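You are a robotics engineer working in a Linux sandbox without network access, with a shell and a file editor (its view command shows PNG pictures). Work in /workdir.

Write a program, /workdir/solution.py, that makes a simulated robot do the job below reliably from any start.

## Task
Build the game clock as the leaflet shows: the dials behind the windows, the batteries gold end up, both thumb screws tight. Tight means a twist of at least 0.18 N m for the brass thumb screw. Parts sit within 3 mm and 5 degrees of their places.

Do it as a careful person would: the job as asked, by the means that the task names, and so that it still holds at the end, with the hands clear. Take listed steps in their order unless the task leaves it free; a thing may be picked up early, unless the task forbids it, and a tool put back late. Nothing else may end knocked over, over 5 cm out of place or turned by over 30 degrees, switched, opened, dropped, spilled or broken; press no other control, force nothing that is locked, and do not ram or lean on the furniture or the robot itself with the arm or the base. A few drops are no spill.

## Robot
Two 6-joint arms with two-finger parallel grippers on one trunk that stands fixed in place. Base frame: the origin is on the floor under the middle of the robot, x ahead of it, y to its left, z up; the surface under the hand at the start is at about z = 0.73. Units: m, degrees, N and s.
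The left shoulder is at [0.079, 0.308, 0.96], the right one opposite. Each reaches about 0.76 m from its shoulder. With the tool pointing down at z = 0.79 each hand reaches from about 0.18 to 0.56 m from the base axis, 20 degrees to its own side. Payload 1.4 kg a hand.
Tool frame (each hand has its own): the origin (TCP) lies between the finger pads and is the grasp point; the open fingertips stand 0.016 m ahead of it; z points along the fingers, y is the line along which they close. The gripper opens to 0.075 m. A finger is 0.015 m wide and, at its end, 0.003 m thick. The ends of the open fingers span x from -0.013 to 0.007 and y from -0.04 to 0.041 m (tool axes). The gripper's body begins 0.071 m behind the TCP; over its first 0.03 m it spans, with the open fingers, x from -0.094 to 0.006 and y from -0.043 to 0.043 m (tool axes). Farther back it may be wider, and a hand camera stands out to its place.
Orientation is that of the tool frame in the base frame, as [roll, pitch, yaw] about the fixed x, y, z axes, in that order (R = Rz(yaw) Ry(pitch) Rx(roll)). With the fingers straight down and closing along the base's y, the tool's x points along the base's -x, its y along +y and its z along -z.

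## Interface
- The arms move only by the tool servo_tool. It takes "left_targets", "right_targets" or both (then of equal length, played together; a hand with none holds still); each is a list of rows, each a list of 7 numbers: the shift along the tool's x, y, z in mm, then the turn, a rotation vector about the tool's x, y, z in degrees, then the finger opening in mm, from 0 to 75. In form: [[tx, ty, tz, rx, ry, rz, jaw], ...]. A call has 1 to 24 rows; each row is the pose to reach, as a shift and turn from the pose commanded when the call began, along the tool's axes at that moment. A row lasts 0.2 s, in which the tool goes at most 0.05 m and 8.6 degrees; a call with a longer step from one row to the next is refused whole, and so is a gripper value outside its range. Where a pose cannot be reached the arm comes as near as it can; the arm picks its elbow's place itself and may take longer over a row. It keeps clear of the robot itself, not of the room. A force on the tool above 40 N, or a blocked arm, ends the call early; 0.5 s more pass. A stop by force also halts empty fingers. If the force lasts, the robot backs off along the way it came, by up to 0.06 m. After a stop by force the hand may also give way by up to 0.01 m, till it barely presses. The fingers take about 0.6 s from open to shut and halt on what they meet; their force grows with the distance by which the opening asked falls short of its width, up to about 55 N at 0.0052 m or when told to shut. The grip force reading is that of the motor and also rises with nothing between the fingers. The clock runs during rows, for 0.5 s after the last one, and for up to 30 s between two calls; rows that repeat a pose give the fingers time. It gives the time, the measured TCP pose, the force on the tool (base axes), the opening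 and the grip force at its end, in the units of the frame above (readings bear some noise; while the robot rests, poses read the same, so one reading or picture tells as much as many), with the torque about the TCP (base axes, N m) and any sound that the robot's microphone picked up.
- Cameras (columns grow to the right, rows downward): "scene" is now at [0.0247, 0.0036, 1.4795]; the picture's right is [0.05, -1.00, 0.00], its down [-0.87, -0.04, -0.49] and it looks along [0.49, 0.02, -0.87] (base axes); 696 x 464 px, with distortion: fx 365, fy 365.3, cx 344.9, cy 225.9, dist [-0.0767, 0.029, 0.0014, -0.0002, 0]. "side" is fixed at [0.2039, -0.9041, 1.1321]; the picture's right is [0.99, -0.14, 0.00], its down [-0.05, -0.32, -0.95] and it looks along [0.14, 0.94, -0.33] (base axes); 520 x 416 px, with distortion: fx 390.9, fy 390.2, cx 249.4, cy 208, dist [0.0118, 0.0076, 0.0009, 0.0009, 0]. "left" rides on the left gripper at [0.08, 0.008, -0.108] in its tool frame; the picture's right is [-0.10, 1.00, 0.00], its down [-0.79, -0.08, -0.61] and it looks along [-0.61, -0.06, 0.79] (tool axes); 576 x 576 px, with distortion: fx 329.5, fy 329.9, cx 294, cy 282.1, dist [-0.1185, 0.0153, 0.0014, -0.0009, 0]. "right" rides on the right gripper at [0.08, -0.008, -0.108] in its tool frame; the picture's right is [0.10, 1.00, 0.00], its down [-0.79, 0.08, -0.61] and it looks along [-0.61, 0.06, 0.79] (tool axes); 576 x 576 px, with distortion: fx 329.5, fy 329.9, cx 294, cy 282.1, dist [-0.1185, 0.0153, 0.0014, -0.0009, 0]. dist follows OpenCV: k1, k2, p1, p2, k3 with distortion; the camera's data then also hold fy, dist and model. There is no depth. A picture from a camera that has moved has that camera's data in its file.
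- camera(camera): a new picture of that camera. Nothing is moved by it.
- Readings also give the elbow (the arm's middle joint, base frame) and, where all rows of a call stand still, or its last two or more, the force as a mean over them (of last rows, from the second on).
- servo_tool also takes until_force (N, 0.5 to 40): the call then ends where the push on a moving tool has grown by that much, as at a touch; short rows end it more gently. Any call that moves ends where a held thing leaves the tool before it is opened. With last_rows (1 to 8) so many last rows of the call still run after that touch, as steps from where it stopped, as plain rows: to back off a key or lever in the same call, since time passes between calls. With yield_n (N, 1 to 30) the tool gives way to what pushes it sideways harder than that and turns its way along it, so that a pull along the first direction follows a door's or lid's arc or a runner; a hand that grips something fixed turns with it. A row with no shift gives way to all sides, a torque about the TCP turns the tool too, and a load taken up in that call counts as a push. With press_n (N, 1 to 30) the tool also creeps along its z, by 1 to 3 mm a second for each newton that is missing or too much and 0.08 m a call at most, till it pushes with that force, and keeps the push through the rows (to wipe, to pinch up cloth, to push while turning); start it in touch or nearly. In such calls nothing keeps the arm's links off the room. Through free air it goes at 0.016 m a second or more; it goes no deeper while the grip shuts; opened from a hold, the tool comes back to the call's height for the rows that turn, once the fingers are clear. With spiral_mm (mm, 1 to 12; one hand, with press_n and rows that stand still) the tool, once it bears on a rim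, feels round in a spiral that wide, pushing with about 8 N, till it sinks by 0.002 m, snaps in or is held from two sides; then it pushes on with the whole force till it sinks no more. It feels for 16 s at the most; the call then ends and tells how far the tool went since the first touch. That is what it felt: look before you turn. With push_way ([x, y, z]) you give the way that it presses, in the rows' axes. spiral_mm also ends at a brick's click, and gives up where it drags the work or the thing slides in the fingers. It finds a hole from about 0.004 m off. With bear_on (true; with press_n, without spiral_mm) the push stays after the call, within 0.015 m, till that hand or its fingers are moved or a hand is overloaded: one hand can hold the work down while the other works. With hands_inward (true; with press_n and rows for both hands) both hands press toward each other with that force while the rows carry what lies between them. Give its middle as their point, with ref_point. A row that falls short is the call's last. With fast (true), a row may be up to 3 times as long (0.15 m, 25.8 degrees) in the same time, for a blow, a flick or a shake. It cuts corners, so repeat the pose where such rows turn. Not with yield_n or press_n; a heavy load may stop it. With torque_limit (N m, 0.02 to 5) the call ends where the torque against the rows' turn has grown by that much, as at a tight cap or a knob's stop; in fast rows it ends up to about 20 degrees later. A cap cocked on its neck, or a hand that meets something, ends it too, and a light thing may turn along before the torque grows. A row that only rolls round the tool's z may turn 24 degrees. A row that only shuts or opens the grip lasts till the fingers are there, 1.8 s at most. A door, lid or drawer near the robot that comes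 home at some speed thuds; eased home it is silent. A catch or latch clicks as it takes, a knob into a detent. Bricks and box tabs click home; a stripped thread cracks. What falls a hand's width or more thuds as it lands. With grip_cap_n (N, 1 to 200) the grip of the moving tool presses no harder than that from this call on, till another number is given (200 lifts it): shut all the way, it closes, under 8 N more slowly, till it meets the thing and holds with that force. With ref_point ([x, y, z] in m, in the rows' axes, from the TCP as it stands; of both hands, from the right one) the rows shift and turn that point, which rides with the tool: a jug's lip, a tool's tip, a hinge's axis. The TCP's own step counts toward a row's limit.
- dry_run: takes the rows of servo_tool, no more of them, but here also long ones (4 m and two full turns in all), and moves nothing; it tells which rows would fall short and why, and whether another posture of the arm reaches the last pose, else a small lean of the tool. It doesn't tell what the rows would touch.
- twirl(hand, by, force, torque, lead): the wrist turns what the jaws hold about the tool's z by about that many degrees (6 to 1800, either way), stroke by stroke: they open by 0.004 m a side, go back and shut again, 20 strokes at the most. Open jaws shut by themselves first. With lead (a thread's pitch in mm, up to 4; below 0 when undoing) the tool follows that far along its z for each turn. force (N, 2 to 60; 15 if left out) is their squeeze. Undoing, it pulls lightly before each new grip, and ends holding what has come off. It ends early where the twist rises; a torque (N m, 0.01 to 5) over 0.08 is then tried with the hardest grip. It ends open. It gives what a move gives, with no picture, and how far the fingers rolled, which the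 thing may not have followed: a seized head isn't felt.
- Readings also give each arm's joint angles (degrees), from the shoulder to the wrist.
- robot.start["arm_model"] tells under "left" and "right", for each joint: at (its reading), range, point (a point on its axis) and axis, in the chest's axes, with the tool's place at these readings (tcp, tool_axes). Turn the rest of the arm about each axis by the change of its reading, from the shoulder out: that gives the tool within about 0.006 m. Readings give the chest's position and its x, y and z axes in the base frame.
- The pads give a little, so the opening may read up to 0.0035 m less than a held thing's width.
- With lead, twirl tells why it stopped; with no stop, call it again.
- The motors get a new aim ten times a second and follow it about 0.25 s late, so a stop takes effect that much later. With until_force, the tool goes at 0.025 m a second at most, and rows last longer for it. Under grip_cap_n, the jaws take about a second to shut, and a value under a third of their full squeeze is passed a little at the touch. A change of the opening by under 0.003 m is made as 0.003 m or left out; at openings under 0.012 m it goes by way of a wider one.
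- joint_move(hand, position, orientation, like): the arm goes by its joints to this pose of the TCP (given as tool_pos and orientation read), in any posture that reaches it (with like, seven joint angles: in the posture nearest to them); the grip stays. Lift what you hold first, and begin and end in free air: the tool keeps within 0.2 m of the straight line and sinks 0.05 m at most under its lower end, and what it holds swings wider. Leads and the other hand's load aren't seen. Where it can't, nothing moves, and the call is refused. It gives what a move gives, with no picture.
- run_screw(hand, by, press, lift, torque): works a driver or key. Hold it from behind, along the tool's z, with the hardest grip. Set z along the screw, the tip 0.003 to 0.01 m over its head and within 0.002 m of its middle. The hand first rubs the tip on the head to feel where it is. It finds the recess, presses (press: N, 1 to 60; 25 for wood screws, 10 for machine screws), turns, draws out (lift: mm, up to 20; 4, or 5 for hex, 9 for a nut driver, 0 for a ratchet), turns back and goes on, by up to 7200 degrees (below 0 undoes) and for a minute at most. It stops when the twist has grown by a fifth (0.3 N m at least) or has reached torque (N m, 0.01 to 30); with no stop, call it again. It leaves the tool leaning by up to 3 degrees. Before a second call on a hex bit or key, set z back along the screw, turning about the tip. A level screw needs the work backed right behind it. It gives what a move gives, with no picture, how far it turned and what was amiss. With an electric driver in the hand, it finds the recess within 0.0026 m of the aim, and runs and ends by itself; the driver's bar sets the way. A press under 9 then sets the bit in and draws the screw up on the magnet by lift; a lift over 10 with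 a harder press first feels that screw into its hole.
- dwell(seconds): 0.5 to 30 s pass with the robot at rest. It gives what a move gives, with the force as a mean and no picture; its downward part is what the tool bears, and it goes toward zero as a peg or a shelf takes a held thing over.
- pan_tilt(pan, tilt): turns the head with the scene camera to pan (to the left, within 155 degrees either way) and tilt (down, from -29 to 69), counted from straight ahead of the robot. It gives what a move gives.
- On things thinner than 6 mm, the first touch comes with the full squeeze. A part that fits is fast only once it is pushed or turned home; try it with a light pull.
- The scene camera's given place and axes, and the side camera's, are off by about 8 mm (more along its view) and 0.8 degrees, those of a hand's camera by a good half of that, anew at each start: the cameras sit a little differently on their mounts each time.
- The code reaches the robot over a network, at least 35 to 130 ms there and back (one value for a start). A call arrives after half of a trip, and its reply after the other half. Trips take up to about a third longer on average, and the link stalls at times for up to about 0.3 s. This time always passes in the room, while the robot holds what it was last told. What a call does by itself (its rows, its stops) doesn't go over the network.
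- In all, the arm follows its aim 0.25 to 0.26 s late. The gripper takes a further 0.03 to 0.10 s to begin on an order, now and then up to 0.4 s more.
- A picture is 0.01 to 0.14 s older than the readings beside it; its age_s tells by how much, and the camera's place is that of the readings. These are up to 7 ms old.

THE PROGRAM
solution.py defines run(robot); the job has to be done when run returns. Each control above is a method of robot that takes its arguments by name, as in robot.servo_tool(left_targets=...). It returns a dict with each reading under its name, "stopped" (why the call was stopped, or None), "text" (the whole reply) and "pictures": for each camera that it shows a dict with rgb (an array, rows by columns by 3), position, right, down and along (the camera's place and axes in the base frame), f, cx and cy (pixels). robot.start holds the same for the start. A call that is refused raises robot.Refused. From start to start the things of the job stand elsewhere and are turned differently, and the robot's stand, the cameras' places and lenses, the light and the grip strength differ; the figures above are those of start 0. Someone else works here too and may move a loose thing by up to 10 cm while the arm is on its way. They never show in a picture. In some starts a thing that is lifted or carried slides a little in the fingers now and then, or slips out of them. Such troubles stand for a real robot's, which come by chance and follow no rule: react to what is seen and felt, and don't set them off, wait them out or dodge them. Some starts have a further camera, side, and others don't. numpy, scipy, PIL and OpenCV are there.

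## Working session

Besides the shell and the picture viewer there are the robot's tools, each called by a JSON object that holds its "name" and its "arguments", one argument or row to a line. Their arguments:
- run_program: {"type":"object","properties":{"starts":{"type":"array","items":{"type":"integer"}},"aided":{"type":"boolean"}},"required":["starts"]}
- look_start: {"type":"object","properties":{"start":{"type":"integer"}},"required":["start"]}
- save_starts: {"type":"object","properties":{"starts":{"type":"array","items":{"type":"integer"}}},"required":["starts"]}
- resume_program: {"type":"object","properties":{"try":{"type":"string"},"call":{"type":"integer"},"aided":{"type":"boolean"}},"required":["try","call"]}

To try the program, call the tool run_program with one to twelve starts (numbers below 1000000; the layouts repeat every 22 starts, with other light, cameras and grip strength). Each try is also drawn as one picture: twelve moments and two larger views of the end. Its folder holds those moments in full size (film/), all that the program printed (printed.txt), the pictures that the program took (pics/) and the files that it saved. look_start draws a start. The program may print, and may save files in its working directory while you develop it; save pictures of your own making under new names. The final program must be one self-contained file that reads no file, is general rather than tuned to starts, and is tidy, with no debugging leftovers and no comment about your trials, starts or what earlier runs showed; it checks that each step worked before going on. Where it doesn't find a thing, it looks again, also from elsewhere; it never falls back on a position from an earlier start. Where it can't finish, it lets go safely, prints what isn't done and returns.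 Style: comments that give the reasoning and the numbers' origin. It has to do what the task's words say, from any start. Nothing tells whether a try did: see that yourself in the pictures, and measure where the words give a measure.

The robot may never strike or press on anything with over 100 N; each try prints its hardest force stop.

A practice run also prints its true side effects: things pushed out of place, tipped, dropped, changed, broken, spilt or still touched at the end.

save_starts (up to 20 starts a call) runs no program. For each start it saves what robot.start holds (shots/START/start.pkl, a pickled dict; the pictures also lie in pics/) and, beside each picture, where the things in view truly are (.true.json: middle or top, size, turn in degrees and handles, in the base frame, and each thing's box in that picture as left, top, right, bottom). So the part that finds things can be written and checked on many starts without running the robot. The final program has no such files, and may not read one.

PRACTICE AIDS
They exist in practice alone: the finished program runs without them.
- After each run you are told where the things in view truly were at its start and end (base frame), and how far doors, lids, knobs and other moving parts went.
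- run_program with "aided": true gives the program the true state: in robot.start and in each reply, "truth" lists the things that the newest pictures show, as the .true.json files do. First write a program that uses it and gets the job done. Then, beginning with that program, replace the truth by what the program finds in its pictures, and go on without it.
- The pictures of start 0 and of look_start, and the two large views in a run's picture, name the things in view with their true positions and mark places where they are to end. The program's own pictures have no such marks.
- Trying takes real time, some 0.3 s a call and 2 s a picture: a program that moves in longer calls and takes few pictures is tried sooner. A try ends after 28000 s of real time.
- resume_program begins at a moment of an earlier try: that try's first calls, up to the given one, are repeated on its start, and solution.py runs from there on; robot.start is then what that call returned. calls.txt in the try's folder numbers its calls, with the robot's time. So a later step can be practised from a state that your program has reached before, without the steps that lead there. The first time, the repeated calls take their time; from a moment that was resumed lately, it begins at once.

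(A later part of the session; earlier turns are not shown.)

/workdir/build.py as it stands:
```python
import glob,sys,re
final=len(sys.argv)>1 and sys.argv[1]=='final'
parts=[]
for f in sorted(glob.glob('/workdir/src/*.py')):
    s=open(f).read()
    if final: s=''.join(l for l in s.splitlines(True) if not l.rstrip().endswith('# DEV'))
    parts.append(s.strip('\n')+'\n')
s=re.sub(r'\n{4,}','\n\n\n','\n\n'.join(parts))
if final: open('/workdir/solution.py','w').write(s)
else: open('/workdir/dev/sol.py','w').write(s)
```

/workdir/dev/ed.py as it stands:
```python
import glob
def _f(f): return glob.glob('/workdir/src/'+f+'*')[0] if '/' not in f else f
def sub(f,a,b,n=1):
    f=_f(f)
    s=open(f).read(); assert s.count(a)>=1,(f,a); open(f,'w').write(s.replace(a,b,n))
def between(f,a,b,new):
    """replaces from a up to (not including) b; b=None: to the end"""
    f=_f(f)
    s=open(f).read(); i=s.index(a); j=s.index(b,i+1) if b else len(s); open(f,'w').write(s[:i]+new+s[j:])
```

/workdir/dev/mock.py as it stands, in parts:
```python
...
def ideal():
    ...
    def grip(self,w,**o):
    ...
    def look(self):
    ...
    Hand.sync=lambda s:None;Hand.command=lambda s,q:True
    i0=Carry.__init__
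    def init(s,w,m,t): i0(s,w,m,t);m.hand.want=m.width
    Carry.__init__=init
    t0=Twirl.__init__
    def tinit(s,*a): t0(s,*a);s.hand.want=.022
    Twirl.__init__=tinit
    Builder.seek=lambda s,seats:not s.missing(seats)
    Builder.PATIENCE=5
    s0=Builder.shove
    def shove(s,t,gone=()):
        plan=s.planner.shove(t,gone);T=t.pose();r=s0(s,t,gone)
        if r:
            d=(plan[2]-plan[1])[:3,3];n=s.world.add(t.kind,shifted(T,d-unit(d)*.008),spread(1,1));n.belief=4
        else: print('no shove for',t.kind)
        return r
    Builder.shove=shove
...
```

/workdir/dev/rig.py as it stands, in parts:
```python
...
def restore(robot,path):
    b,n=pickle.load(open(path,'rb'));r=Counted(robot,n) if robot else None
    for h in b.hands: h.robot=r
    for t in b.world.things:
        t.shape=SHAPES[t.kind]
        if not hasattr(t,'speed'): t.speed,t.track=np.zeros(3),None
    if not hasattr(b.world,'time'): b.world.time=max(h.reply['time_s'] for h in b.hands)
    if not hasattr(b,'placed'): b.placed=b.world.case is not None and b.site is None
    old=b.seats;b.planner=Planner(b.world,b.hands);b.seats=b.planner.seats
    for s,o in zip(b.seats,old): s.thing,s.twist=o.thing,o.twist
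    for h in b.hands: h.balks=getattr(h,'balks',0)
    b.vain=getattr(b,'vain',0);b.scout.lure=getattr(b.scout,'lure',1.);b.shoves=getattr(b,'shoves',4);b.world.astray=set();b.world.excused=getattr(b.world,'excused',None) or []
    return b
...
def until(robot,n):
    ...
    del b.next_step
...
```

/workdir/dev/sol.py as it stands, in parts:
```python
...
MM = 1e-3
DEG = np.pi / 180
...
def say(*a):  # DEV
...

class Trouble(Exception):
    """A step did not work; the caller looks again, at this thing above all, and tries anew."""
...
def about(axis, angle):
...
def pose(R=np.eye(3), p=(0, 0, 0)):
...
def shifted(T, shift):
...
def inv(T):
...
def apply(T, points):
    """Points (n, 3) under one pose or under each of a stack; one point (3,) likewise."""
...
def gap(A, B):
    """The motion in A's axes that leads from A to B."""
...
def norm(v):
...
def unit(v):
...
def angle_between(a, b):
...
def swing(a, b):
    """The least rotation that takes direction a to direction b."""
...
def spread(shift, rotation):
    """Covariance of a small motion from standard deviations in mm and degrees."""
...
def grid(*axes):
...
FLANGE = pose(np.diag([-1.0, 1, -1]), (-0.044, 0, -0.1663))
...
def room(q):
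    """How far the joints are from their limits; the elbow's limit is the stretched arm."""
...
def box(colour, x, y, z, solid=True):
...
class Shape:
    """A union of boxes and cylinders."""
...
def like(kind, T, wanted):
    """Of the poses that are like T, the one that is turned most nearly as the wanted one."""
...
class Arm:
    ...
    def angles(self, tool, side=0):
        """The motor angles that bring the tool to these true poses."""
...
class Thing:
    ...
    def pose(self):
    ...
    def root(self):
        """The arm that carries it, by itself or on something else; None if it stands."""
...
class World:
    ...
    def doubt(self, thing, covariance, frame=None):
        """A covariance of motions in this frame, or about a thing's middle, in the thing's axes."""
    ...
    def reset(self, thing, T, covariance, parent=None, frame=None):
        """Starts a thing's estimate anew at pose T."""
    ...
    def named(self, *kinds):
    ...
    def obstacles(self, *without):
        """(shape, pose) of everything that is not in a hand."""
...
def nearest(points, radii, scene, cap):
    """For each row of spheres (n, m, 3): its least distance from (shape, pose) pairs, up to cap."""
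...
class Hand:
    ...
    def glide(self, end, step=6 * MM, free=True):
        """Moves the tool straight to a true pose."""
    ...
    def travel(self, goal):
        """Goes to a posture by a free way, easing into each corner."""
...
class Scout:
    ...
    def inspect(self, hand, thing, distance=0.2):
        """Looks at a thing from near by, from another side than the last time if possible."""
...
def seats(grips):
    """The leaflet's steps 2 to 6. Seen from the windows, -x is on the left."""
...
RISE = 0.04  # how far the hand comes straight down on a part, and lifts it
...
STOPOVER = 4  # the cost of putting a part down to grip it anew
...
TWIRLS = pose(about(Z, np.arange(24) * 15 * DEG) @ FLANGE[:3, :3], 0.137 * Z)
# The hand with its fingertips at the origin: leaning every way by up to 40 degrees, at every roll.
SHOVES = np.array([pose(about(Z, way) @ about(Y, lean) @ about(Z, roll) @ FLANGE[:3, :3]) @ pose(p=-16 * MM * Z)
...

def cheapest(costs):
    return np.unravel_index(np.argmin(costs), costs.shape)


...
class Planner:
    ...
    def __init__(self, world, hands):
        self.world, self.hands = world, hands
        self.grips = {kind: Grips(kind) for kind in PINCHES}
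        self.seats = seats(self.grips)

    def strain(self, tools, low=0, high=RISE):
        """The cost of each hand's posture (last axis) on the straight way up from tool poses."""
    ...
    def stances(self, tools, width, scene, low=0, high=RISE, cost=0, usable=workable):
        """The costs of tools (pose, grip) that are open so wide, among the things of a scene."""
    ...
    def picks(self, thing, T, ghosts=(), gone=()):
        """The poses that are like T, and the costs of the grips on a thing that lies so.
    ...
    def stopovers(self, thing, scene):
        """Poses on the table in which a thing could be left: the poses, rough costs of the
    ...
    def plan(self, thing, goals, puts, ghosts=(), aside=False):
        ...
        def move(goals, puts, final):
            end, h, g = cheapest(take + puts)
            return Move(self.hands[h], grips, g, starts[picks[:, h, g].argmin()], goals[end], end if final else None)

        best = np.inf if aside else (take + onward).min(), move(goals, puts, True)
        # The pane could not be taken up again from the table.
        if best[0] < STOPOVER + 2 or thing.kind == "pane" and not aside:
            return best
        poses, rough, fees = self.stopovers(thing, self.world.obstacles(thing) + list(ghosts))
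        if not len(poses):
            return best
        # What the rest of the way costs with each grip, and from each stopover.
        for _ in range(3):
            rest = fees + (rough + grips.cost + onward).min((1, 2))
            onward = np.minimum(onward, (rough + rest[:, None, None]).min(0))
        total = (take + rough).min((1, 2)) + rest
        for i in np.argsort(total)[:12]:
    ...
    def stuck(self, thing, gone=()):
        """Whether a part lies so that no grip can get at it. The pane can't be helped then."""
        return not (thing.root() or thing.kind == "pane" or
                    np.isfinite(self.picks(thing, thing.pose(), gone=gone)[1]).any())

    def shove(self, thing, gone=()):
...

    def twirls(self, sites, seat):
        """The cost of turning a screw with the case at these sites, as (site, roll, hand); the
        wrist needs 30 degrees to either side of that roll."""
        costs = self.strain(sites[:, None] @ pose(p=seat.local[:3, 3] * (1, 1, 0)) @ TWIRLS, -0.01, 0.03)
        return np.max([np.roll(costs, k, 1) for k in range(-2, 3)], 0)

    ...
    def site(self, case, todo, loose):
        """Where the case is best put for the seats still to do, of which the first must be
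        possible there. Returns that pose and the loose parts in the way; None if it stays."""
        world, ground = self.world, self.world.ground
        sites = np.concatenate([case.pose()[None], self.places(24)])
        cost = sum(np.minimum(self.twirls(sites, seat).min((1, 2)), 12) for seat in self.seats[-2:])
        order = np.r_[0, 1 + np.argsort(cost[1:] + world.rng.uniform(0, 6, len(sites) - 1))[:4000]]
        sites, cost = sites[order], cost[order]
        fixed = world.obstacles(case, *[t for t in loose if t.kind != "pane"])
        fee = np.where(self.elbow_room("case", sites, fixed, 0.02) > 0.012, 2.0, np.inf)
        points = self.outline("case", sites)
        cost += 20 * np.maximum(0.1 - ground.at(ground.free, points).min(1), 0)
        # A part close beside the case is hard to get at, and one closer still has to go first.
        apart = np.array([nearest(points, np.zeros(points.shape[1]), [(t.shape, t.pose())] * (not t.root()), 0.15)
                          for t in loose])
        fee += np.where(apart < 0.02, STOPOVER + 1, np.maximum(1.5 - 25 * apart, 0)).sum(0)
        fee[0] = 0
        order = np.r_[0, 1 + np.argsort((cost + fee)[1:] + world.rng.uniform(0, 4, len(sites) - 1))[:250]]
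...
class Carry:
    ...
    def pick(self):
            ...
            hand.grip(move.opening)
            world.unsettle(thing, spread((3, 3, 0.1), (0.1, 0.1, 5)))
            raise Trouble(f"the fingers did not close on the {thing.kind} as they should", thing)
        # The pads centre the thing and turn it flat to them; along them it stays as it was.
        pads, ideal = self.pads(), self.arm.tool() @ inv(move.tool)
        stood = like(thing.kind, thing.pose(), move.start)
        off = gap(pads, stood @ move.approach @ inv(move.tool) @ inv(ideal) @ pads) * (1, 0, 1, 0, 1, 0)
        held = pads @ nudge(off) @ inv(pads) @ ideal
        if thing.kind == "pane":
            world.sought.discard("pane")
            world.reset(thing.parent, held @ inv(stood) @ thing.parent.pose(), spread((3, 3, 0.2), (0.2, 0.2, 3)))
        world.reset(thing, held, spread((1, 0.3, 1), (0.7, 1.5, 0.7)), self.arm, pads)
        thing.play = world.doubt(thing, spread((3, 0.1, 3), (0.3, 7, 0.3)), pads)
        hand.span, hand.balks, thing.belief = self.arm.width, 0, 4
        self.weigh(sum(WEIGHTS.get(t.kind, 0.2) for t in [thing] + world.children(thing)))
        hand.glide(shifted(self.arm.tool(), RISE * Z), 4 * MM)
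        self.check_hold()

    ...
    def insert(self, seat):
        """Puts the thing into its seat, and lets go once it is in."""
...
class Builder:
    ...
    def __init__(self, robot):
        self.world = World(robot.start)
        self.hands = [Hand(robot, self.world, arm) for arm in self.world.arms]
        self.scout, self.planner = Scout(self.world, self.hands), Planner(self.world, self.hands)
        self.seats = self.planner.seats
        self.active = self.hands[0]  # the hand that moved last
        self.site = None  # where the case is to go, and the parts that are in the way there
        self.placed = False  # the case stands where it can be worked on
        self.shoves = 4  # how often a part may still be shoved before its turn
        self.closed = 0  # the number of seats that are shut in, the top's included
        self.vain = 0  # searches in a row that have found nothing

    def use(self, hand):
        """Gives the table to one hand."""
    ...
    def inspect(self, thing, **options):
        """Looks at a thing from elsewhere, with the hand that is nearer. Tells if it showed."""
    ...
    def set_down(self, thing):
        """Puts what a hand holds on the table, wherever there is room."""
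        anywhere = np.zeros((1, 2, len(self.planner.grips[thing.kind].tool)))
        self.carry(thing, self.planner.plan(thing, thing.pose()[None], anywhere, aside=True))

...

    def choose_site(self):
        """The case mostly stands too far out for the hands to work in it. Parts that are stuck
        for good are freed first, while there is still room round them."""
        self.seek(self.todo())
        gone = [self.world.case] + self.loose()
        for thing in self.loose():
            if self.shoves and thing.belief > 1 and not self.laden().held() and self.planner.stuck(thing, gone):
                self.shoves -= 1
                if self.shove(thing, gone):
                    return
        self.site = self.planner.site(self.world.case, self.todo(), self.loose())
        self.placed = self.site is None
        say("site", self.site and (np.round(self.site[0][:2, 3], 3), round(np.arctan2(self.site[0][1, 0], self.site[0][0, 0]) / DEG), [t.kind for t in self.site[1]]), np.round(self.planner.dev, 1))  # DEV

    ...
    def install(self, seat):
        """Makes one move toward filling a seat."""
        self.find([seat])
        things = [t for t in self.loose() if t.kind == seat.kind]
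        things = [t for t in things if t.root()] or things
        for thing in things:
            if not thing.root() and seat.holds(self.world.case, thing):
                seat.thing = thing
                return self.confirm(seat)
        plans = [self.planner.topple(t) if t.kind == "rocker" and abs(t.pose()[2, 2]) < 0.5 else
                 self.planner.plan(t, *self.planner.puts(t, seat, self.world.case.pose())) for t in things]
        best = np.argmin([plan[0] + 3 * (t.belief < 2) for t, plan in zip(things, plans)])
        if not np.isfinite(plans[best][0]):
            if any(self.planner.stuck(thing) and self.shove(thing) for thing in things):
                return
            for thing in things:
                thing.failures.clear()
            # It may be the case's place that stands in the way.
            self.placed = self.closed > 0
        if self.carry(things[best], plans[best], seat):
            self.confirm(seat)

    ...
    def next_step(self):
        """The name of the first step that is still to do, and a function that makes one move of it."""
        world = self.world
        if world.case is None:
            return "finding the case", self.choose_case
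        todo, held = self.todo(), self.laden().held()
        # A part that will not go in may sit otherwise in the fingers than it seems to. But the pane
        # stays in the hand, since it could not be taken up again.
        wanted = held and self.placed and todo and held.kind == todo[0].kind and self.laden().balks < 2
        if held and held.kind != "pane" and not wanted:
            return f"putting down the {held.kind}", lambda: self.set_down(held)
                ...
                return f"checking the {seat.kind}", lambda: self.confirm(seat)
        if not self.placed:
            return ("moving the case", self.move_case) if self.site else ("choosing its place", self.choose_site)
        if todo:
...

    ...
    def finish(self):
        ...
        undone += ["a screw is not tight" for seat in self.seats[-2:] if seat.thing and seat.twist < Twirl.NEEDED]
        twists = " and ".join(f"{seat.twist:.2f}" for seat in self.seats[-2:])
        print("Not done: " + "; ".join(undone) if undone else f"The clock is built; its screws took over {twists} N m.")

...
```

```bash
cd /workdir/dev; python - <<'E'
from ed import *
between('75',"# The hand with its fingertips at the origin","def cheapest",'''# Points on the pane holder's top that are clear of the pane, 11 mm inside its edges; and the
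# patch of table under a hand that reaches out flat to one of them.
HITCHES = grid((-84, 84), (-14, 14), [20]) * MM
LANE = Shape([box("dark", (-330, 30), (-115, 115), (-20, -18))])


def pointing(ways, leans, rolls):
    """The hand with its fingertips at the origin, pointing down and so far out to each way (degrees)."""
    way, lean, roll = grid(ways, leans, rolls).T * DEG
    return pose(about(Z, way) @ about(Y, -lean) @ about(Z, roll) @ FLANGE[:3, :3]) @ pose(p=-16 * MM * Z)


SHOVES = pointing(range(0, 360, 45), (0, 12, 26, 40), range(0, 360, 30))
HAULS = pointing((-20, 0, 20), range(30, 70, 6), range(0, 360, 15))


''')
sub('75',"""        self.seats = seats(self.grips)
""","""        self.seats = seats(self.grips)
        self.reserved = []  # (shape, pose) of places where nothing may be put
""")
sub('75',"self.stopovers(thing, self.world.obstacles(thing) + list(ghosts))","self.stopovers(thing, self.world.obstacles(thing) + self.reserved + list(ghosts))")
sub('75',"""        fixed = world.obstacles(case, *[t for t in loose if t.kind != "pane"])
""","""        fixed = world.obstacles(case, *[t for t in loose if t.kind != "pane"]) + self.reserved
""")
sub('75',"""        \"\"\"Whether a part lies so that no grip can get at it. The pane can't be helped then.\"\"\"
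        return not (thing.root() or thing.kind == "pane" or
                    np.isfinite(self.picks(thing, thing.pose(), gone=gone)[1]).any())
""","""        \"\"\"Whether a part lies so that no grip can get at it.\"\"\"
        return not (thing.root() or np.isfinite(self.picks(thing, thing.pose(), gone=gone)[1]).any())
""")
sub('75',"""    def twirls(self, sites, seat):""",'''    def haul(self, holder, home, loose):
        """How shut fingertips, pressed on the near end of the pane's holder, draw that end 12 cm
        nearer; or push it back, given the holder's home. Reserves the room for that.

        Returns the hand, the tool's poses and the holder's on the way, and the loose parts in it.
        """
        T, fixed = holder.pose(), self.world.obstacles(holder, *loose)
        h, k = cheapest(np.array([norm(apply(T, HITCHES) - hand.arm.base[:3, 3]) for hand in self.hands]))
        hand, start = self.hands[h], apply(T, HITCHES[k])
        out = unit((start - hand.arm.base[:3, 3]) * (1, 1, 0))
        way = -0.12 * out if home is None else (apply(like("pane", home, T), HITCHES[k]) - start) * (1, 1, 0)
        axis = T[:3, 0] * HITCHES[k, 0]
        skew = np.arctan2(np.cross(way, axis)[2], way @ axis)
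        for shares in np.outer((1, 0.75), np.linspace(0, 1, 5)):
            # The far end follows like a trailer's axle, about 0.16 m behind.
            points = start + np.outer(shares, way)
            turns = 2 * np.arctan(np.tan(skew / 2) * np.exp(-shares * norm(way) / 0.16)) - skew
            path = pose(about(Z, turns), points) @ pose(p=-start) @ T
            lanes, outline = pose(swing(X, out), points), self.outline("pane holder", path)
            tools = lanes[:, None] @ HAULS
            costs = self.stances(shifted(tools, 6 * MM * Z), 0, fixed, usable=lambda tools: tools[..., 2, 2] < 0,
                                 cost=-3 * np.abs(tools[..., 2, 1]))[:, h].max(0)
            some = np.flatnonzero(np.isfinite(costs))
            if len(some) and nearest(outline, np.zeros(outline.shape[1]), fixed, 0.01).min() > 3 * MM:
                break
        else:
            raise Trouble("there is no way to move the pane's holder", holder)
        spheres = hand.spheres(hand.arm, hand.arm.angles(tools[:, some].reshape(-1, 4, 4)), 0)
        loose = [t for t in loose if t.parent is None]
        meets = np.zeros((len(loose), len(some)), bool)
        for thing, row in zip(loose, meets):
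            scene = [(thing.shape, thing.pose())]
            row[:] = np.minimum(nearest(*spheres, scene, 0.02).reshape(len(path), -1).min(0),
                                nearest(outline, np.zeros(outline.shape[1]), scene, 0.02).min()) < 0.012
        best = np.argmin(costs[some] + STOPOVER * meets.sum(0))
        self.reserved = [(LANE, lanes[0 if home is None else -1])] + [(holder.shape, at) for at in path]
        return hand, tools[:, some[best]], path, [t for t, row in zip(loose, meets) if row[best]]

    def twirls(self, sites, seat):''')
sub('85',"""        self.closed = 0  # the""","""        self.home, self.hauls = None, 0  # where the pane's holder stood if it was drawn in; moves to put it back
        self.closed = 0  # the""")
sub('85','''        """Puts what a hand holds on the table, wherever there is room."""''','''        """Puts a thing on the table, wherever there is room."""''')
sub('85',"""    def choose_site(self):""",'''    def haul(self, home=None):
        """Draws the pane's holder within reach or pushes it home, once the way is clear for that."""
        world, holder = self.world, self.world.named("pane holder")[0]
        hand, tools, path, blockers = self.planner.haul(holder, home, self.loose())
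        say("haul", hand.arm.name, np.round(tools[[0, -1], :3, 3] / MM), "tilt %.0f" % (angle_between(tools[0, :3, 2], -Z) / DEG), [t.kind for t in blockers])  # DEV
        if blockers:
            return self.set_down(blockers[0])
        self.use(hand).grip(0)
        hand.travel(hand.arm.angles(shifted(tools[0], RISE * Z)))
        for rise in (0.012, 2 * MM):
            holder.play = world.doubt(holder, spread(4, 0.5))
            hand.look()
            change = gap(path[0], holder.pose())
            say("  over", holder.seen == world.pictures, change)  # DEV
            if holder.seen < world.pictures - 1 or norm(change[:3]) > 0.015 or norm(change[3:]) > 8 * DEG:
                raise Trouble("the pane's holder is not where it was", holder)
            shift = (holder.pose() @ inv(path[0]) @ tools[0] - tools[0])[:3, 3]
            hand.glide(shifted(tools[0], shift + rise * Z), 3 * MM, free=False)
        self.home = path[0] if self.home is None else self.home
        # The pads grip better than the table does. The shoulder's friction takes up to half of 5 N.
        hand.load = -5
        try:
            for tool in tools[[0, -1]]:
                hand.glide(shifted(tool, shift), 3 * MM, free=False)
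                say("  at", gap(shifted(tool, shift), hand.arm.tool()))  # DEV
        finally:
            hand.load = 0
        world.reset(holder, shifted(path[-1], shift), spread((15, 15, 0.2), (0.2, 0.2, 8)))
        hand.glide(shifted(hand.arm.tool(), RISE * Z), 4 * MM, free=False)
        hand.look()
        say("  hauled", holder.seen == world.pictures, gap(path[-1], holder.pose()))  # DEV
        if not self.inspect(holder):
            raise Trouble("the pane's holder is not where it should be", holder)

    def put_back(self):
        """Makes one move to bring the pane's holder within half of the task's 5 cm and 30 degrees."""
        self.hauls += 1
        T = self.world.named("pane holder")[0].pose()
        off = gap(like("pane", self.home, T), T)
        say("  off", off)  # DEV
        if norm(off[:3]) < 0.025 and norm(off[3:]) < 15 * DEG:
            self.home, self.planner.reserved = None, []
        else:
            self.haul(self.home)

    def choose_site(self):''')
sub('85',"""                self.shoves -= 1
                if self.shove(thing, gone):
                    return
""","""                if thing.kind == "pane":
                    return self.haul()
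                self.shoves -= 1
                if self.shove(thing, gone):
                    return
""")
sub('85',"""            if any(self.planner.stuck(thing) and self.shove(thing) for thing in things):""","""            if seat.kind != "pane" and any(self.planner.stuck(thing) and self.shove(thing) for thing in things):""")
sub('85',"""        if not self.placed:
            return ("moving""","""        if self.home is not None and self.seats[0].thing and not held and self.hauls < 8:
            return "putting the pane's holder back", self.put_back
        if not self.placed:
            return ("moving""")
sub('85',"""        twists = " and ".join""","""        undone += ["the pane's holder is not back in its place"] * (self.home is not None)
        twists = " and ".join""")
for f in('mock.py','rig.py'):
    sub('./'+f,"    b.vain=getattr(b,'vain',0);","    b.home=getattr(b,'home',None);b.hauls=getattr(b,'hauls',0);b.planner.reserved=res;b.vain=getattr(b,'vain',0);")
    sub('./'+f,"    old=b.seats;","    res=getattr(b.planner,'reserved',[]);old=b.seats;")
E
cd ..; python build.py; cd dev; sed -i 's/Builder.PATIENCE=5/Builder.PATIENCE=8/' mock.py; time python mock.py 033_start19
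```

```text
##### 033_start19 ['FALSE holder [0.65 0.3  0.74] b4', 'FALSE pane holder [0.81 0.14 0.74] b4']
haul left [[746.  81. 758.]
 [632. 118. 758.]] tilt 60 ['movement']
movement left cost 4.8 None tilt 40/40 skew 0 t 108.2
haul left [[746.  81. 758.]
 [632. 118. 758.]] tilt 60 []
site (array([ 0.24, -0.28]), 60, []) [27.1 27.1 75.9]
case right cost 4.0 0 tilt 40/40 skew 0 t 132.79999999999998
pane left cost 3.2 0 tilt 50/50 skew 0 t 165.20000000000002
haul left [[632. 118. 758.]
 [746.  81. 758.]] tilt 60 []
movement right cost 0.5 0 tilt 10/10 skew 0 t 167.6
movement left cost 4.5 None tilt 40/40 skew 0 t 243.60000000000005
movement right cost 0.0 0 tilt 0/0 skew 0 t 207.2
rocker right cost 0.6 0 tilt 0/0 skew 0 t 245.0
battery right cost 2.7 16 tilt 30/30 skew 0 t 266.8
battery left cost 1.6 14 tilt 30/30 skew 0 t 270.4000000000001
top right cost 0.0 0 tilt 0/0 skew 0 t 298.4000000000001
black plunger left cost 1.4 13 tilt 50/50 skew 0 t 300.20000000000016
white plunger right cost 0.0 0 tilt 0/0 skew 0 t 322.40000000000015
screw right cost 3.3 16 tilt 27/40 skew 0 t 348.60000000000014
screw left cost 2.3 23 tilt 7/60 skew 0 t 335.00000000000017
twirl right tilt 30 stroke 75 t 377.6000000000002
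twirl right tilt 0 stroke 150 t 393.6000000000002
The clock is built; its screws took over 0.39 and 0.39 N m.
cpu 45
real	0m58.004s
user	0m55.103s
sys	0m2.681s
```

```bash
cd /workdir; ls; wc -l src/*.py; ls runs | tail -20; cat dev/runner.py; cat dev/rig.py
```

```text
build.py
dev
pics
runs
shots
solution.py
src
start0
v
    37 src/00_head.py
    75 src/10_geometry.py
    56 src/20_kinematics.py
   138 src/30_shapes.py
   115 src/35_parts.py
   345 src/40_vision.py
   131 src/45_arm.py
   516 src/50_world.py
    53 src/55_ground.py
   314 src/60_motion.py
   102 src/65_looking.py
   116 src/70_grips.py
   376 src/75_planning.py
   377 src/80_handling.py
   420 src/85_job.py
  3171 total
045_start115
045_start148
045_start181
045_start185
045_start189
046_start183
047_start137
048_start193
048_start194
048_start196
048_start197
048_start198
048_start199
048_start200
048_start201
048_start202
048_start203
048_start204
048_start205
049_start19
import os; os.environ['OMP_NUM_THREADS']='1'; os.environ['OPENBLAS_NUM_THREADS']='1'
import sys; sys.path.insert(0,'/workdir/dev')
from rig import *
def run(robot): whole(robot)
"""development wrapper: logs everything for replay, saves checkpoints for resume_program"""
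import sys,pickle,time,cv2,numpy as np,traceback,glob,os
sys.path.insert(0,'/workdir/dev')
import sol
from sol import *
np.set_printoptions(precision=2,suppress=True,linewidth=200)
LOG=open('rec.pkl','wb')
def rec(*a): pickle.dump(a,LOG);LOG.flush()
def hlog(self,what,*a):
    if what=='read': rec('read',{k:v for k,v in a[0].items() if k!='pictures'})
    elif what=='look':
        p=dict(a[0]);p['rgb']=cv2.imencode('.png',p['rgb'])[1];rec('look',self.arm.name,p,[x.side.copy() for x in self.world.arms],pickle.dumps((self.world.arms,self.world.things,self.world.P[:72+6*26,:72+6*26].astype(float),self.world.pictures,self.world.case,self.world.sought)))
    else: rec(what,self.arm.name,*a)
Hand.log=hlog
class Counted:
    def __init__(s,robot,n=0): s.robot,s.n,s.start,s.Refused=robot,n,robot.start,robot.Refused
    def __getattr__(s,k):
        def f(**kw):
            s.n+=1;return getattr(s.robot,k)(**kw)
        return f
def checkpoint(b,name):
    r=b.hands[0].robot
    for h in b.hands: h.robot=None;h.reply={k:v for k,v in h.reply.items() if k!='pictures'}
    pickle.dump((b,r.n),open('c%d.pkl'%r.n,'wb'));print('== %s | call %d look %d t %.0f cpu %.0f'%(name,r.n,b.world.pictures,b.active.reply['time_s'],time.process_time()))
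    for h in b.hands: h.robot=r
Builder.mark=checkpoint
def restore(robot,path):
    b,n=pickle.load(open(path,'rb'));r=Counted(robot,n) if robot else None
    for h in b.hands: h.robot=r
    for t in b.world.things:
        t.shape=SHAPES[t.kind]
        if not hasattr(t,'speed'): t.speed,t.track=np.zeros(3),None
    if not hasattr(b.world,'time'): b.world.time=max(h.reply['time_s'] for h in b.hands)
    if not hasattr(b,'placed'): b.placed=b.world.case is not None and b.site is None
    res=getattr(b.planner,'reserved',[]);old=b.seats;b.planner=Planner(b.world,b.hands);b.seats=b.planner.seats
    for s,o in zip(b.seats,old): s.thing,s.twist=o.thing,o.twist
    for h in b.hands: h.balks=getattr(h,'balks',0)
    b.home=getattr(b,'home',None);b.hauls=getattr(b,'hauls',0);b.planner.reserved=res;b.vain=getattr(b,'vain',0);b.scout.lure=getattr(b.scout,'lure',1.);b.shoves=getattr(b,'shoves',4);b.world.astray=set();b.world.excused=getattr(b.world,'excused',None) or []
    return b
def begin(robot):
    rec('start',robot.start)
    return Builder(Counted(robot))
def inventory(b):
    for t in b.world.things:
        T=t.pose();print('  ',t.kind,t.belief,np.round(t.middle()*1000),'yaw %.0f tilt %.0f'%(np.arctan2(T[1,0],T[0,0])/DEG,angle_between(T[:3,2],Z)/DEG))
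def quiet(f):
    def g(*a):
        out=sys.stdout;sys.stdout=open('log.txt','w',buffering=1)
        try: f(*a)
        except Exception: traceback.print_exc(file=sys.stdout);print('CRASH')
        sys.stdout=out;L=open('log.txt').read().splitlines();T={}
        for l in L:
            if l.startswith(('Trouble','Giving','The ','CRASH')): T[l[:90]]=T.get(l[:90],0)+1
        print(' | '.join('%dx %s'%(n,l.replace('Trouble: ','')) for l,n in T.items())[:600])
    return g
@quiet
def whole(robot):
    b=begin(robot);b.attempt(b.survey);inventory(b);b.build();b.finish();checkpoint(b,'end')
@quiet
def onward(robot,path):
    b=restore(robot,path);b.build();b.finish();checkpoint(b,'end')
@quiet
def some(robot,table):
    """table: (checkpoint, number of moves); the one whose time matches is taken"""
    def when(p): return max(h.reply['time_s'] for h in pickle.load(open(p,'rb'))[0].hands)
    path,n=min(((f'/workdir/runs/{p}.pkl',n) for p,n in table),key=lambda e:abs(when(e[0])-robot.start['time_s']))
    print(path,when(path),robot.start['time_s']);b=restore(robot,path)
    for _ in range(n):
        name,move=b.next_step()
        if not name: break
        b.mark(name);b.attempt(move)
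    checkpoint(b,'end');print('The last:',b.next_step()[0])
@quiet
def until(robot,n):
    b=begin(robot);b.attempt(b.survey);inventory(b);step=b.next_step
    b.next_step=lambda:(None,None) if b.seats[n].thing else step()
    del b.next_step
    Builder._step=Builder.next_step;Builder.next_step=lambda s:(None,None) if s.seats[n].thing else s._step()
    b.build();checkpoint(b,'end')
```

```bash
cd /workdir; ls -la runs/049_start19 | head -40; cat runs/049_start19/log.txt | head -80; cat runs/049_start19/printed.txt | tail -40; cat solution.py
```

```text
total 12
drwxr-xr-x   3 agent agent 4096 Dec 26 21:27 .
drwxr-xr-x 115 agent agent 4096 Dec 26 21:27 ..
drwxr-xr-x   2 agent agent 4096 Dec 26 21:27 pics
import os; os.environ['OMP_NUM_THREADS']='1'; os.environ['OPENBLAS_NUM_THREADS']='1'
import sys; sys.path.insert(0,'/workdir/dev')
from rig import *
def run(robot): whole(robot)cat: runs/049_start19/log.txt: No such file or directory
cat: runs/049_start19/printed.txt: No such file or directory
```

```bash
cd /workdir; cat src/85_job.py
```

```text
# ------------------------------------------------------------------------------------ job

class Builder:
    """Goes through the leaflet, one move at a time, and picks itself up when one goes wrong."""
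    PATIENCE = 12  # moves, good or bad, that one step of the leaflet may take

    def __init__(self, robot):
        self.world = World(robot.start)
        self.hands = [Hand(robot, self.world, arm) for arm in self.world.arms]
        self.scout, self.planner = Scout(self.world, self.hands), Planner(self.world, self.hands)
        self.seats = self.planner.seats
        self.active = self.hands[0]  # the hand that moved last
        self.site = None  # where the case is to go, and the parts that are in the way there
        self.placed = False  # the case stands where it can be worked on
        self.shoves = 4  # how often a part may still be shoved before its turn
        self.home, self.hauls = None, 0  # where the pane's holder stood if it was drawn in; moves to put it back
        self.closed = 0  # the number of seats that are shut in, the top's included
        self.vain = 0  # searches in a row that have found nothing

    def use(self, hand):
        """Gives the table to one hand."""
        self.active = next(other for other in self.hands if other is not hand)
        self.active.park()
        self.active = hand
        return hand

    def laden(self):
        """The hand that holds something; if neither does, the active one."""
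        return next((hand for hand in (self.active, *self.hands) if hand.held()), self.active)

    def todo(self):
        return [seat for seat in self.seats[self.closed:] if seat.thing is None]

    def loose(self):
        seated = [seat.thing for seat in self.seats]
        return [t for t in self.world.things if t.kind in PINCHES and t.kind != "case" and t not in seated]

    # -- finding things

    def missing(self, seats):
        """The kinds of which fewer have been seen twice than these seats need."""
        kinds = [seat.kind for seat in seats]
        known = [t.kind for t in self.loose() if (t.parent if t.kind == "pane" and not t.root() else t).belief > 1]
        cases = [self.world.case] if self.world.case else self.world.named("case")
        return {kind for kind in kinds if known.count(kind) < kinds.count(kind)} | \
            (set() if any(case.belief > 1 for case in cases) else {"case"})

    def survey(self):
        """Looks over the table with both hands in turn, until all parts are known and a further
        picture would add less than about 250 square cm."""
        for hand in self.hands:
            hand.grip(0)
            hand.look()
        gains = [np.inf]
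        for turns in range(10):
            hand = self.use(self.hands[turns % 2])
            gains += [self.scout.sweep(hand) for _ in range(4)]
            if turns and not self.missing(self.seats) and max(gains[-5], gains[-1]) < 45:
                break

    def nearest_hand(self, point):
        return min(self.hands, key=lambda hand: norm(hand.arm.base[:3, 3] - point)
                   - 0.1 * (hand is self.active) + (hand.held() is not None))

    def inspect(self, thing, **options):
        """Looks at a thing from elsewhere, with the hand that is nearer. Tells if it showed."""
        return self.scout.inspect(self.use(self.nearest_hand(thing.middle())), thing, **options)

    def seek(self, seats):
        """Looks for what these seats lack: again at all that was seen but once, and over the
        table, beginning where it has been forgotten. Tells whether all is found."""
        world, checked, sweeps = self.world, [], 0
        while (missing := self.missing(seats)) and sweeps < 18:
            world.astray = missing - {"case", "pane"}
            glimpsed = [t for t in world.children(None)
                        if t.belief == 1 and t.kind.removesuffix(" holder") in missing and t not in checked]
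            if glimpsed and len(checked) < 8:
                checked.append(glimpsed[0])
                self.inspect(glimpsed[0])
                continue
            # The hands take turns of three pictures. After one turn each, all is looked at anew.
            if sweeps == 6:
                self.scout.covered[:], self.scout.lure = 0, 1.0
            self.scout.sweep(self.use(self.hands[self.hands.index(self.active) - (sweeps % 3 == 0 < sweeps)]))
            sweeps += 1
        world.astray = set()
        return not missing

    def find(self, seats):
        self.vain = 0 if self.seek(seats) else self.vain + 1
        if self.vain:
            raise Trouble("not found: " + ", ".join(self.missing(seats)))

    def choose_case(self):
        """Settles which thing is the case, and makes sure which side its windows are on."""
        self.find([])
        case = self.world.named("case")[0]
        for _ in range(4):
            if case.facing < 3 and case in self.world.things:
                self.inspect(case)
        say("facing %.1f" % case.facing)  # DEV
        if case not in self.world.things or case.facing < 1:
            raise Trouble("the case's windows can't be made out")
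        self.world.case = case

    # -- moving things

    def carry(self, thing, plan, seat=None):
        """Makes the next move of a plan (cost, Move). Tells whether that reached the goal."""
        cost, move = plan
        if not np.isfinite(cost):
            raise Trouble(f"there is no way to bring the {thing.kind} to its place", thing)
        say(thing.kind, move.hand.arm.name, "cost %.1f" % cost, move.end, "tilt %.0f/%.0f" % tuple(angle_between(np.array([move.start @ move.tool, move.goal @ move.tool])[:, :3, 2], -Z) / DEG), "skew %.0f" % (norm(gap(move.tool, move.approach)[3:]) / DEG), "t", move.hand.reply["time_s"])  # DEV
        self.use(move.hand)
        carry = Carry(self.world, move, thing)
        if not thing.root():
            try:
                carry.pick()
            except Trouble:
                thing.failures.append(move.start @ move.approach)
                raise
        if seat and move.end is not None:
            try:
                carry.insert(seat)
            except Trouble:
                seat.failures.append(move)
                move.hand.balks += 1
                raise
        else:
            carry.put()
        self.world.excused = []
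        return move.end is not None

    def set_down(self, thing):
        """Puts a thing on the table, wherever there is room."""
        anywhere = np.zeros((1, 2, len(self.planner.grips[thing.kind].tool)))
        self.carry(thing, self.planner.plan(thing, thing.pose()[None], anywhere, aside=True))

    def shove(self, thing, gone=()):
        """Pushes a stuck part elsewhere, where it has to be found anew. Tells if there is a way."""
        if not (plan := self.planner.shove(thing, gone)):
            return False
        hand, start, end = plan
        say("shove", thing.kind, hand.arm.name, np.round(thing.middle() / MM), "by", np.round((end - start)[:3, 3] / MM), "tilt %.0f" % (angle_between(start[:3, 2], -Z) / DEG))  # DEV
        before = thing.middle()
        self.use(hand).grip(0)
        hand.travel(hand.arm.angles(shifted(start, RISE * Z)))
        hand.look()
        if thing not in self.world.things or norm(thing.middle() - before) > 8 * MM:
            raise Trouble(f"the {thing.kind} is not where it was", thing)
        start, end = shifted(np.array([start, end]), thing.middle() - before)
        hand.glide(start, 3 * MM, free=False)
        self.world.forget(thing)
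        self.scout.forget(end[:3, 3], 0.12)
        hand.glide(end, 3 * MM, free=False)
        hand.glide(shifted(end, 0.15 * (start - end)[:3, 3] + RISE * Z), free=False)
        hand.look()
        return True

    def haul(self, home=None):
        """Draws the pane's holder within reach or pushes it home, once the way is clear for that."""
        world, holder = self.world, self.world.named("pane holder")[0]
        hand, tools, path, blockers = self.planner.haul(holder, home, self.loose())
        say("haul", hand.arm.name, np.round(tools[[0, -1], :3, 3] / MM), "tilt %.0f" % (angle_between(tools[0, :3, 2], -Z) / DEG), [t.kind for t in blockers])  # DEV
        if blockers:
            return self.set_down(blockers[0])
        self.use(hand).grip(0)
        hand.travel(hand.arm.angles(shifted(tools[0], RISE * Z)))
        for rise in (0.012, 2 * MM):
            holder.play = world.doubt(holder, spread(4, 0.5))
            hand.look()
            change = gap(path[0], holder.pose())
            say("  over", holder.seen == world.pictures, change)  # DEV
            if holder.seen < world.pictures - 1 or norm(change[:3]) > 0.015 or norm(change[3:]) > 8 * DEG:
                raise Trouble("the pane's holder is not where it was", holder)
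            shift = (holder.pose() @ inv(path[0]) @ tools[0] - tools[0])[:3, 3]
            hand.glide(shifted(tools[0], shift + rise * Z), 3 * MM, free=False)
        self.home = path[0] if self.home is None else self.home
        # The pads grip better than the table does. The shoulder's friction takes up to half of 5 N.
        hand.load = -5
        try:
            for tool in tools[[0, -1]]:
                hand.glide(shifted(tool, shift), 3 * MM, free=False)
                say("  at", gap(shifted(tool, shift), hand.arm.tool()))  # DEV
        finally:
            hand.load = 0
        world.reset(holder, shifted(path[-1], shift), spread((15, 15, 0.2), (0.2, 0.2, 8)))
        hand.glide(shifted(hand.arm.tool(), RISE * Z), 4 * MM, free=False)
        hand.look()
        say("  hauled", holder.seen == world.pictures, gap(path[-1], holder.pose()))  # DEV
        if not self.inspect(holder):
            raise Trouble("the pane's holder is not where it should be", holder)

    def put_back(self):
        """Makes one move to bring the pane's holder within half of the task's 5 cm and 30 degrees."""
        self.hauls += 1
        T = self.world.named("pane holder")[0].pose()
        off = gap(like("pane", self.home, T), T)
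        say("  off", off)  # DEV
        if norm(off[:3]) < 0.025 and norm(off[3:]) < 15 * DEG:
            self.home, self.planner.reserved = None, []
        else:
            self.haul(self.home)

    def choose_site(self):
        """The case mostly stands too far out for the hands to work in it. Parts that are stuck
        for good are freed first, while there is still room round them."""
        self.seek(self.todo())
        gone = [self.world.case] + self.loose()
        for thing in self.loose():
            if self.shoves and thing.belief > 1 and not self.laden().held() and self.planner.stuck(thing, gone):
                if thing.kind == "pane":
                    return self.haul()
                self.shoves -= 1
                if self.shove(thing, gone):
                    return
        self.site = self.planner.site(self.world.case, self.todo(), self.loose())
        self.placed = self.site is None
        say("site", self.site and (np.round(self.site[0][:2, 3], 3), round(np.arctan2(self.site[0][1, 0], self.site[0][0, 0]) / DEG), [t.kind for t in self.site[1]]), np.round(self.planner.dev, 1))  # DEV

    def move_case(self):
        """Makes one move toward that. After trouble, the site is chosen anew."""
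        case, planner, (site, blockers) = self.world.case, self.planner, self.site
        self.site = None
        if blockers:
            thing = blockers[0]
            seat = next(seat for seat in self.seats if seat.kind == thing.kind)
            if thing in self.world.things:
                self.carry(thing, planner.plan(thing, *planner.puts(thing, seat, site), [(case.shape, site)], True))
            self.site = site, blockers[1:]
        else:
            self.placed = self.carry(case, planner.plan(case, *planner.picks(case, site)))
            self.site = None if self.placed else (site, [])

    def install(self, seat):
        """Makes one move toward filling a seat."""
        self.find([seat])
        things = [t for t in self.loose() if t.kind == seat.kind]
        things = [t for t in things if t.root()] or things
        for thing in things:
            if not thing.root() and seat.holds(self.world.case, thing):
                seat.thing = thing
                return self.confirm(seat)
        plans = [self.planner.topple(t) if t.kind == "rocker" and abs(t.pose()[2, 2]) < 0.5 else
                 self.planner.plan(t, *self.planner.puts(t, seat, self.world.case.pose())) for t in things]
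        best = np.argmin([plan[0] + 3 * (t.belief < 2) for t, plan in zip(things, plans)])
        if not np.isfinite(plans[best][0]):
            if seat.kind != "pane" and any(self.planner.stuck(thing) and self.shove(thing) for thing in things):
                return
            for thing in things:
                thing.failures.clear()
            # It may be the case's place that stands in the way.
            self.placed = self.closed > 0
        if self.carry(things[best], plans[best], seat):
            self.confirm(seat)

    def confirm(self, seat):
        """Looks whether a part sits in its seat; if not, it is a loose part again.

        The hand felt it go in, so it takes pictures from two sides to say otherwise; and two
        to outweigh one that does.
        """
        world, thing, against, good = self.world, seat.thing, 0, 0
        world.astray = {thing.kind} if thing.shape in STEMMED else set()
        for n in range(4):
            seat.fill(world, thing)
            if n:
                self.inspect(thing, distance=0.17)
            else:
                self.active.look()
            say("  seated", thing.seen == world.pictures, thing.hidden, thing.belief, seat.misfit(world.case, thing))  # DEV
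            holds = seat.holds(world.case, thing)
            against, good = against + (not holds), good + (holds and thing.seen == world.pictures)
            if good > against or against == 2 or not against and (n > (thing.shape in STEMMED) or thing.hidden):
                break
        if against > good:
            self.unseat(seat)
            raise Trouble(f"the {thing.kind} is not in its seat", thing)
        if thing.parent is None:
            seat.fill(world, thing)
        thing.play, thing.belief, world.astray = None, 4, set()
        if all(other.kind != seat.kind for other in self.todo()):
            world.sought.discard(seat.kind)
            for spare in [t for t in self.loose() if t.kind == seat.kind]:
                world.forget(spare)
        if seat.kind == "top":
            self.close_case(seat)

    def unseat(self, seat):
        self.world.attach(seat.thing, None)
        self.world.sought.add(seat.kind)
        seat.thing = None

    def close_case(self, seat):
        """From here on the case and its top are one thing, and nothing inside shows."""
        world, case = self.world, self.world.case
        for thing in world.children(case):
            world.forget(thing)
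        case.kind, case.shape = "closed case", SHAPES["closed case"]
        world.sought = world.sought - {"case"} | {"closed case"}
        self.closed = self.seats.index(seat) + 1

    def tighten(self, seat):
        hand, tool, poses = self.planner.stroke(seat.thing)
        say("twirl", hand.arm.name, "tilt %.0f" % (angle_between(tool[:3, 2], -Z) / DEG), "stroke", 15 * len(poses) - 15, "t", hand.reply["time_s"])  # DEV
        screw = seat.thing
        if not Twirl(self.world, seat, self.use(hand), tool, poses).run():
            # It has not caught its thread, so it is taken out and set in again.
            seat.fill(self.world, screw)
            self.unseat(seat)
            self.carry(screw, self.planner.plan(screw, *self.planner.puts(screw, seat, self.world.case.pose())), seat)

    # -- when something goes wrong

    def recover(self, suspect):
        """Backs off, and finds out where the suspected thing, or one that fell, is now."""
        world, hand = self.world, self.active
        world.excused, world.astray = [], set()
        if hand.lost_hold():
            suspect, hand.load = hand.held(), 0
            print(f"The {suspect.kind} was dropped.")
            self.scout.forget(suspect.middle(), 0.25)
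            if suspect is world.case:
                world.reset(suspect, pose(suspect.pose()[:3, :3], (*suspect.pose()[:2, 3], TABLE)), spread(10, 3))
                suspect.belief = 1
            else:
                world.forget(suspect)
        if not hand.held() and hand.arm.width > hand.jaw + 2 * MM:
            hand.grip(hand.arm.width + NARROW)
        if hand.arm.tool()[2, 3] < TABLE + 0.2:
            hand.rise(0.07)
        if suspect is not None and not suspect.root():
            self.scout.forget(suspect.middle(), 0.15)
            if suspect.kind == "pane" and suspect in world.things:
                suspect = suspect.parent
            before = suspect.pose()
            for _ in range(2):
                if suspect not in world.things or self.inspect(suspect):
                    if norm(gap(before, suspect.pose())[:3]) < 4 * MM:
                        world.excused = [suspect] + world.children(suspect)
                    break
            else:
                suspect.belief = min(suspect.belief, 1) - 1
                if suspect.parent is None and suspect is not world.case:
                    world.forget(suspect)

    # -- the whole job

    def next_step(self):
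        """The name of the first step that is still to do, and a function that makes one move of it."""
        world = self.world
        if world.case is None:
            return "finding the case", self.choose_case
        todo, held = self.todo(), self.laden().held()
        # A part that will not go in may sit otherwise in the fingers than it seems to. But the pane
        # stays in the hand, since it could not be taken up again.
        wanted = held and self.placed and todo and held.kind == todo[0].kind and self.laden().balks < 2
        if held and held.kind != "pane" and not wanted:
            return f"putting down the {held.kind}", lambda: self.set_down(held)
        if world.case.belief < 2:
            return "finding the case", lambda: self.find([])
        for seat in self.seats[self.closed:]:
            if seat.thing and seat.thing.belief <= 0 and not held and seat.twist < Twirl.NEEDED:
                return f"checking the {seat.kind}", lambda: self.confirm(seat)
        if self.home is not None and self.seats[0].thing and not held and self.hauls < 8:
            return "putting the pane's holder back", self.put_back
        if not self.placed:
            return ("moving the case", self.move_case) if self.site else ("choosing its place", self.choose_site)
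        if todo:
            return f"the {todo[0].kind} (part {self.seats.index(todo[0]) + 1})", lambda: self.install(todo[0])
        for seat in self.seats[-2:]:
            if seat.twist < Twirl.NEEDED:
                return f"tightening screw {self.seats.index(seat) - 8}", lambda: self.tighten(seat)
        return None, None

    def build(self):
        tries = {}
        while (step := self.next_step())[0]:
            name, move = step
            tries[name] = tries.get(name, 0) + 1
            if tries[name] > self.PATIENCE or self.vain > 3:
                print(f"Giving up on {name}.")
                return
            self.mark(name)  # DEV
            self.attempt(move)

    def attempt(self, move):
        """Makes a move; after trouble it recovers, and from trouble in that as well."""
        for _ in range(3):
            try:
                return move()
            except (Trouble, ArithmeticError, AttributeError, LookupError, TypeError, ValueError) as trouble:
                # Numbers that make no sense come from a wrong belief too; a fresh look mends both.
                print(f"Trouble: {trouble}.")
                if not isinstance(trouble, Trouble): __import__("traceback").print_exc(file=__import__("sys").stdout); print("CRASH")  # DEV
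                move = lambda suspect=getattr(trouble, "thing", None): self.recover(suspect)

    def finish(self):
        """Puts down what is held, takes the hands clear and says how things stand."""
        for hand in self.hands:
            if hand.held():
                self.attempt(lambda: self.set_down(hand.held()))
        for hand in sorted(self.hands, key=lambda hand: hand is not self.active):
            self.active = hand
            self.attempt(hand.park)
        undone = [f"the {seat.kind} is not in" for seat in self.todo()]
        undone += ["a screw is not tight" for seat in self.seats[-2:] if seat.thing and seat.twist < Twirl.NEEDED]
        undone += ["the pane's holder is not back in its place"] * (self.home is not None)
        twists = " and ".join(f"{seat.twist:.2f}" for seat in self.seats[-2:])
        print("Not done: " + "; ".join(undone) if undone else f"The clock is built; its screws took over {twists} N m.")

    def mark(self, *a):  # DEV
        pass  # DEV


def run(robot):
    builder = Builder(robot)
    builder.attempt(builder.survey)
    builder.build()
    builder.finish()
```

```bash
cd /workdir; python build.py; cat > solution.py <<'E'
import os; os.environ['OMP_NUM_THREADS']='1'; os.environ['OPENBLAS_NUM_THREADS']='1'
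import sys; sys.path.insert(0,'/workdir/dev')
from rig import *
def run(robot): until(robot,1)
E
```

```text
(no output)
```

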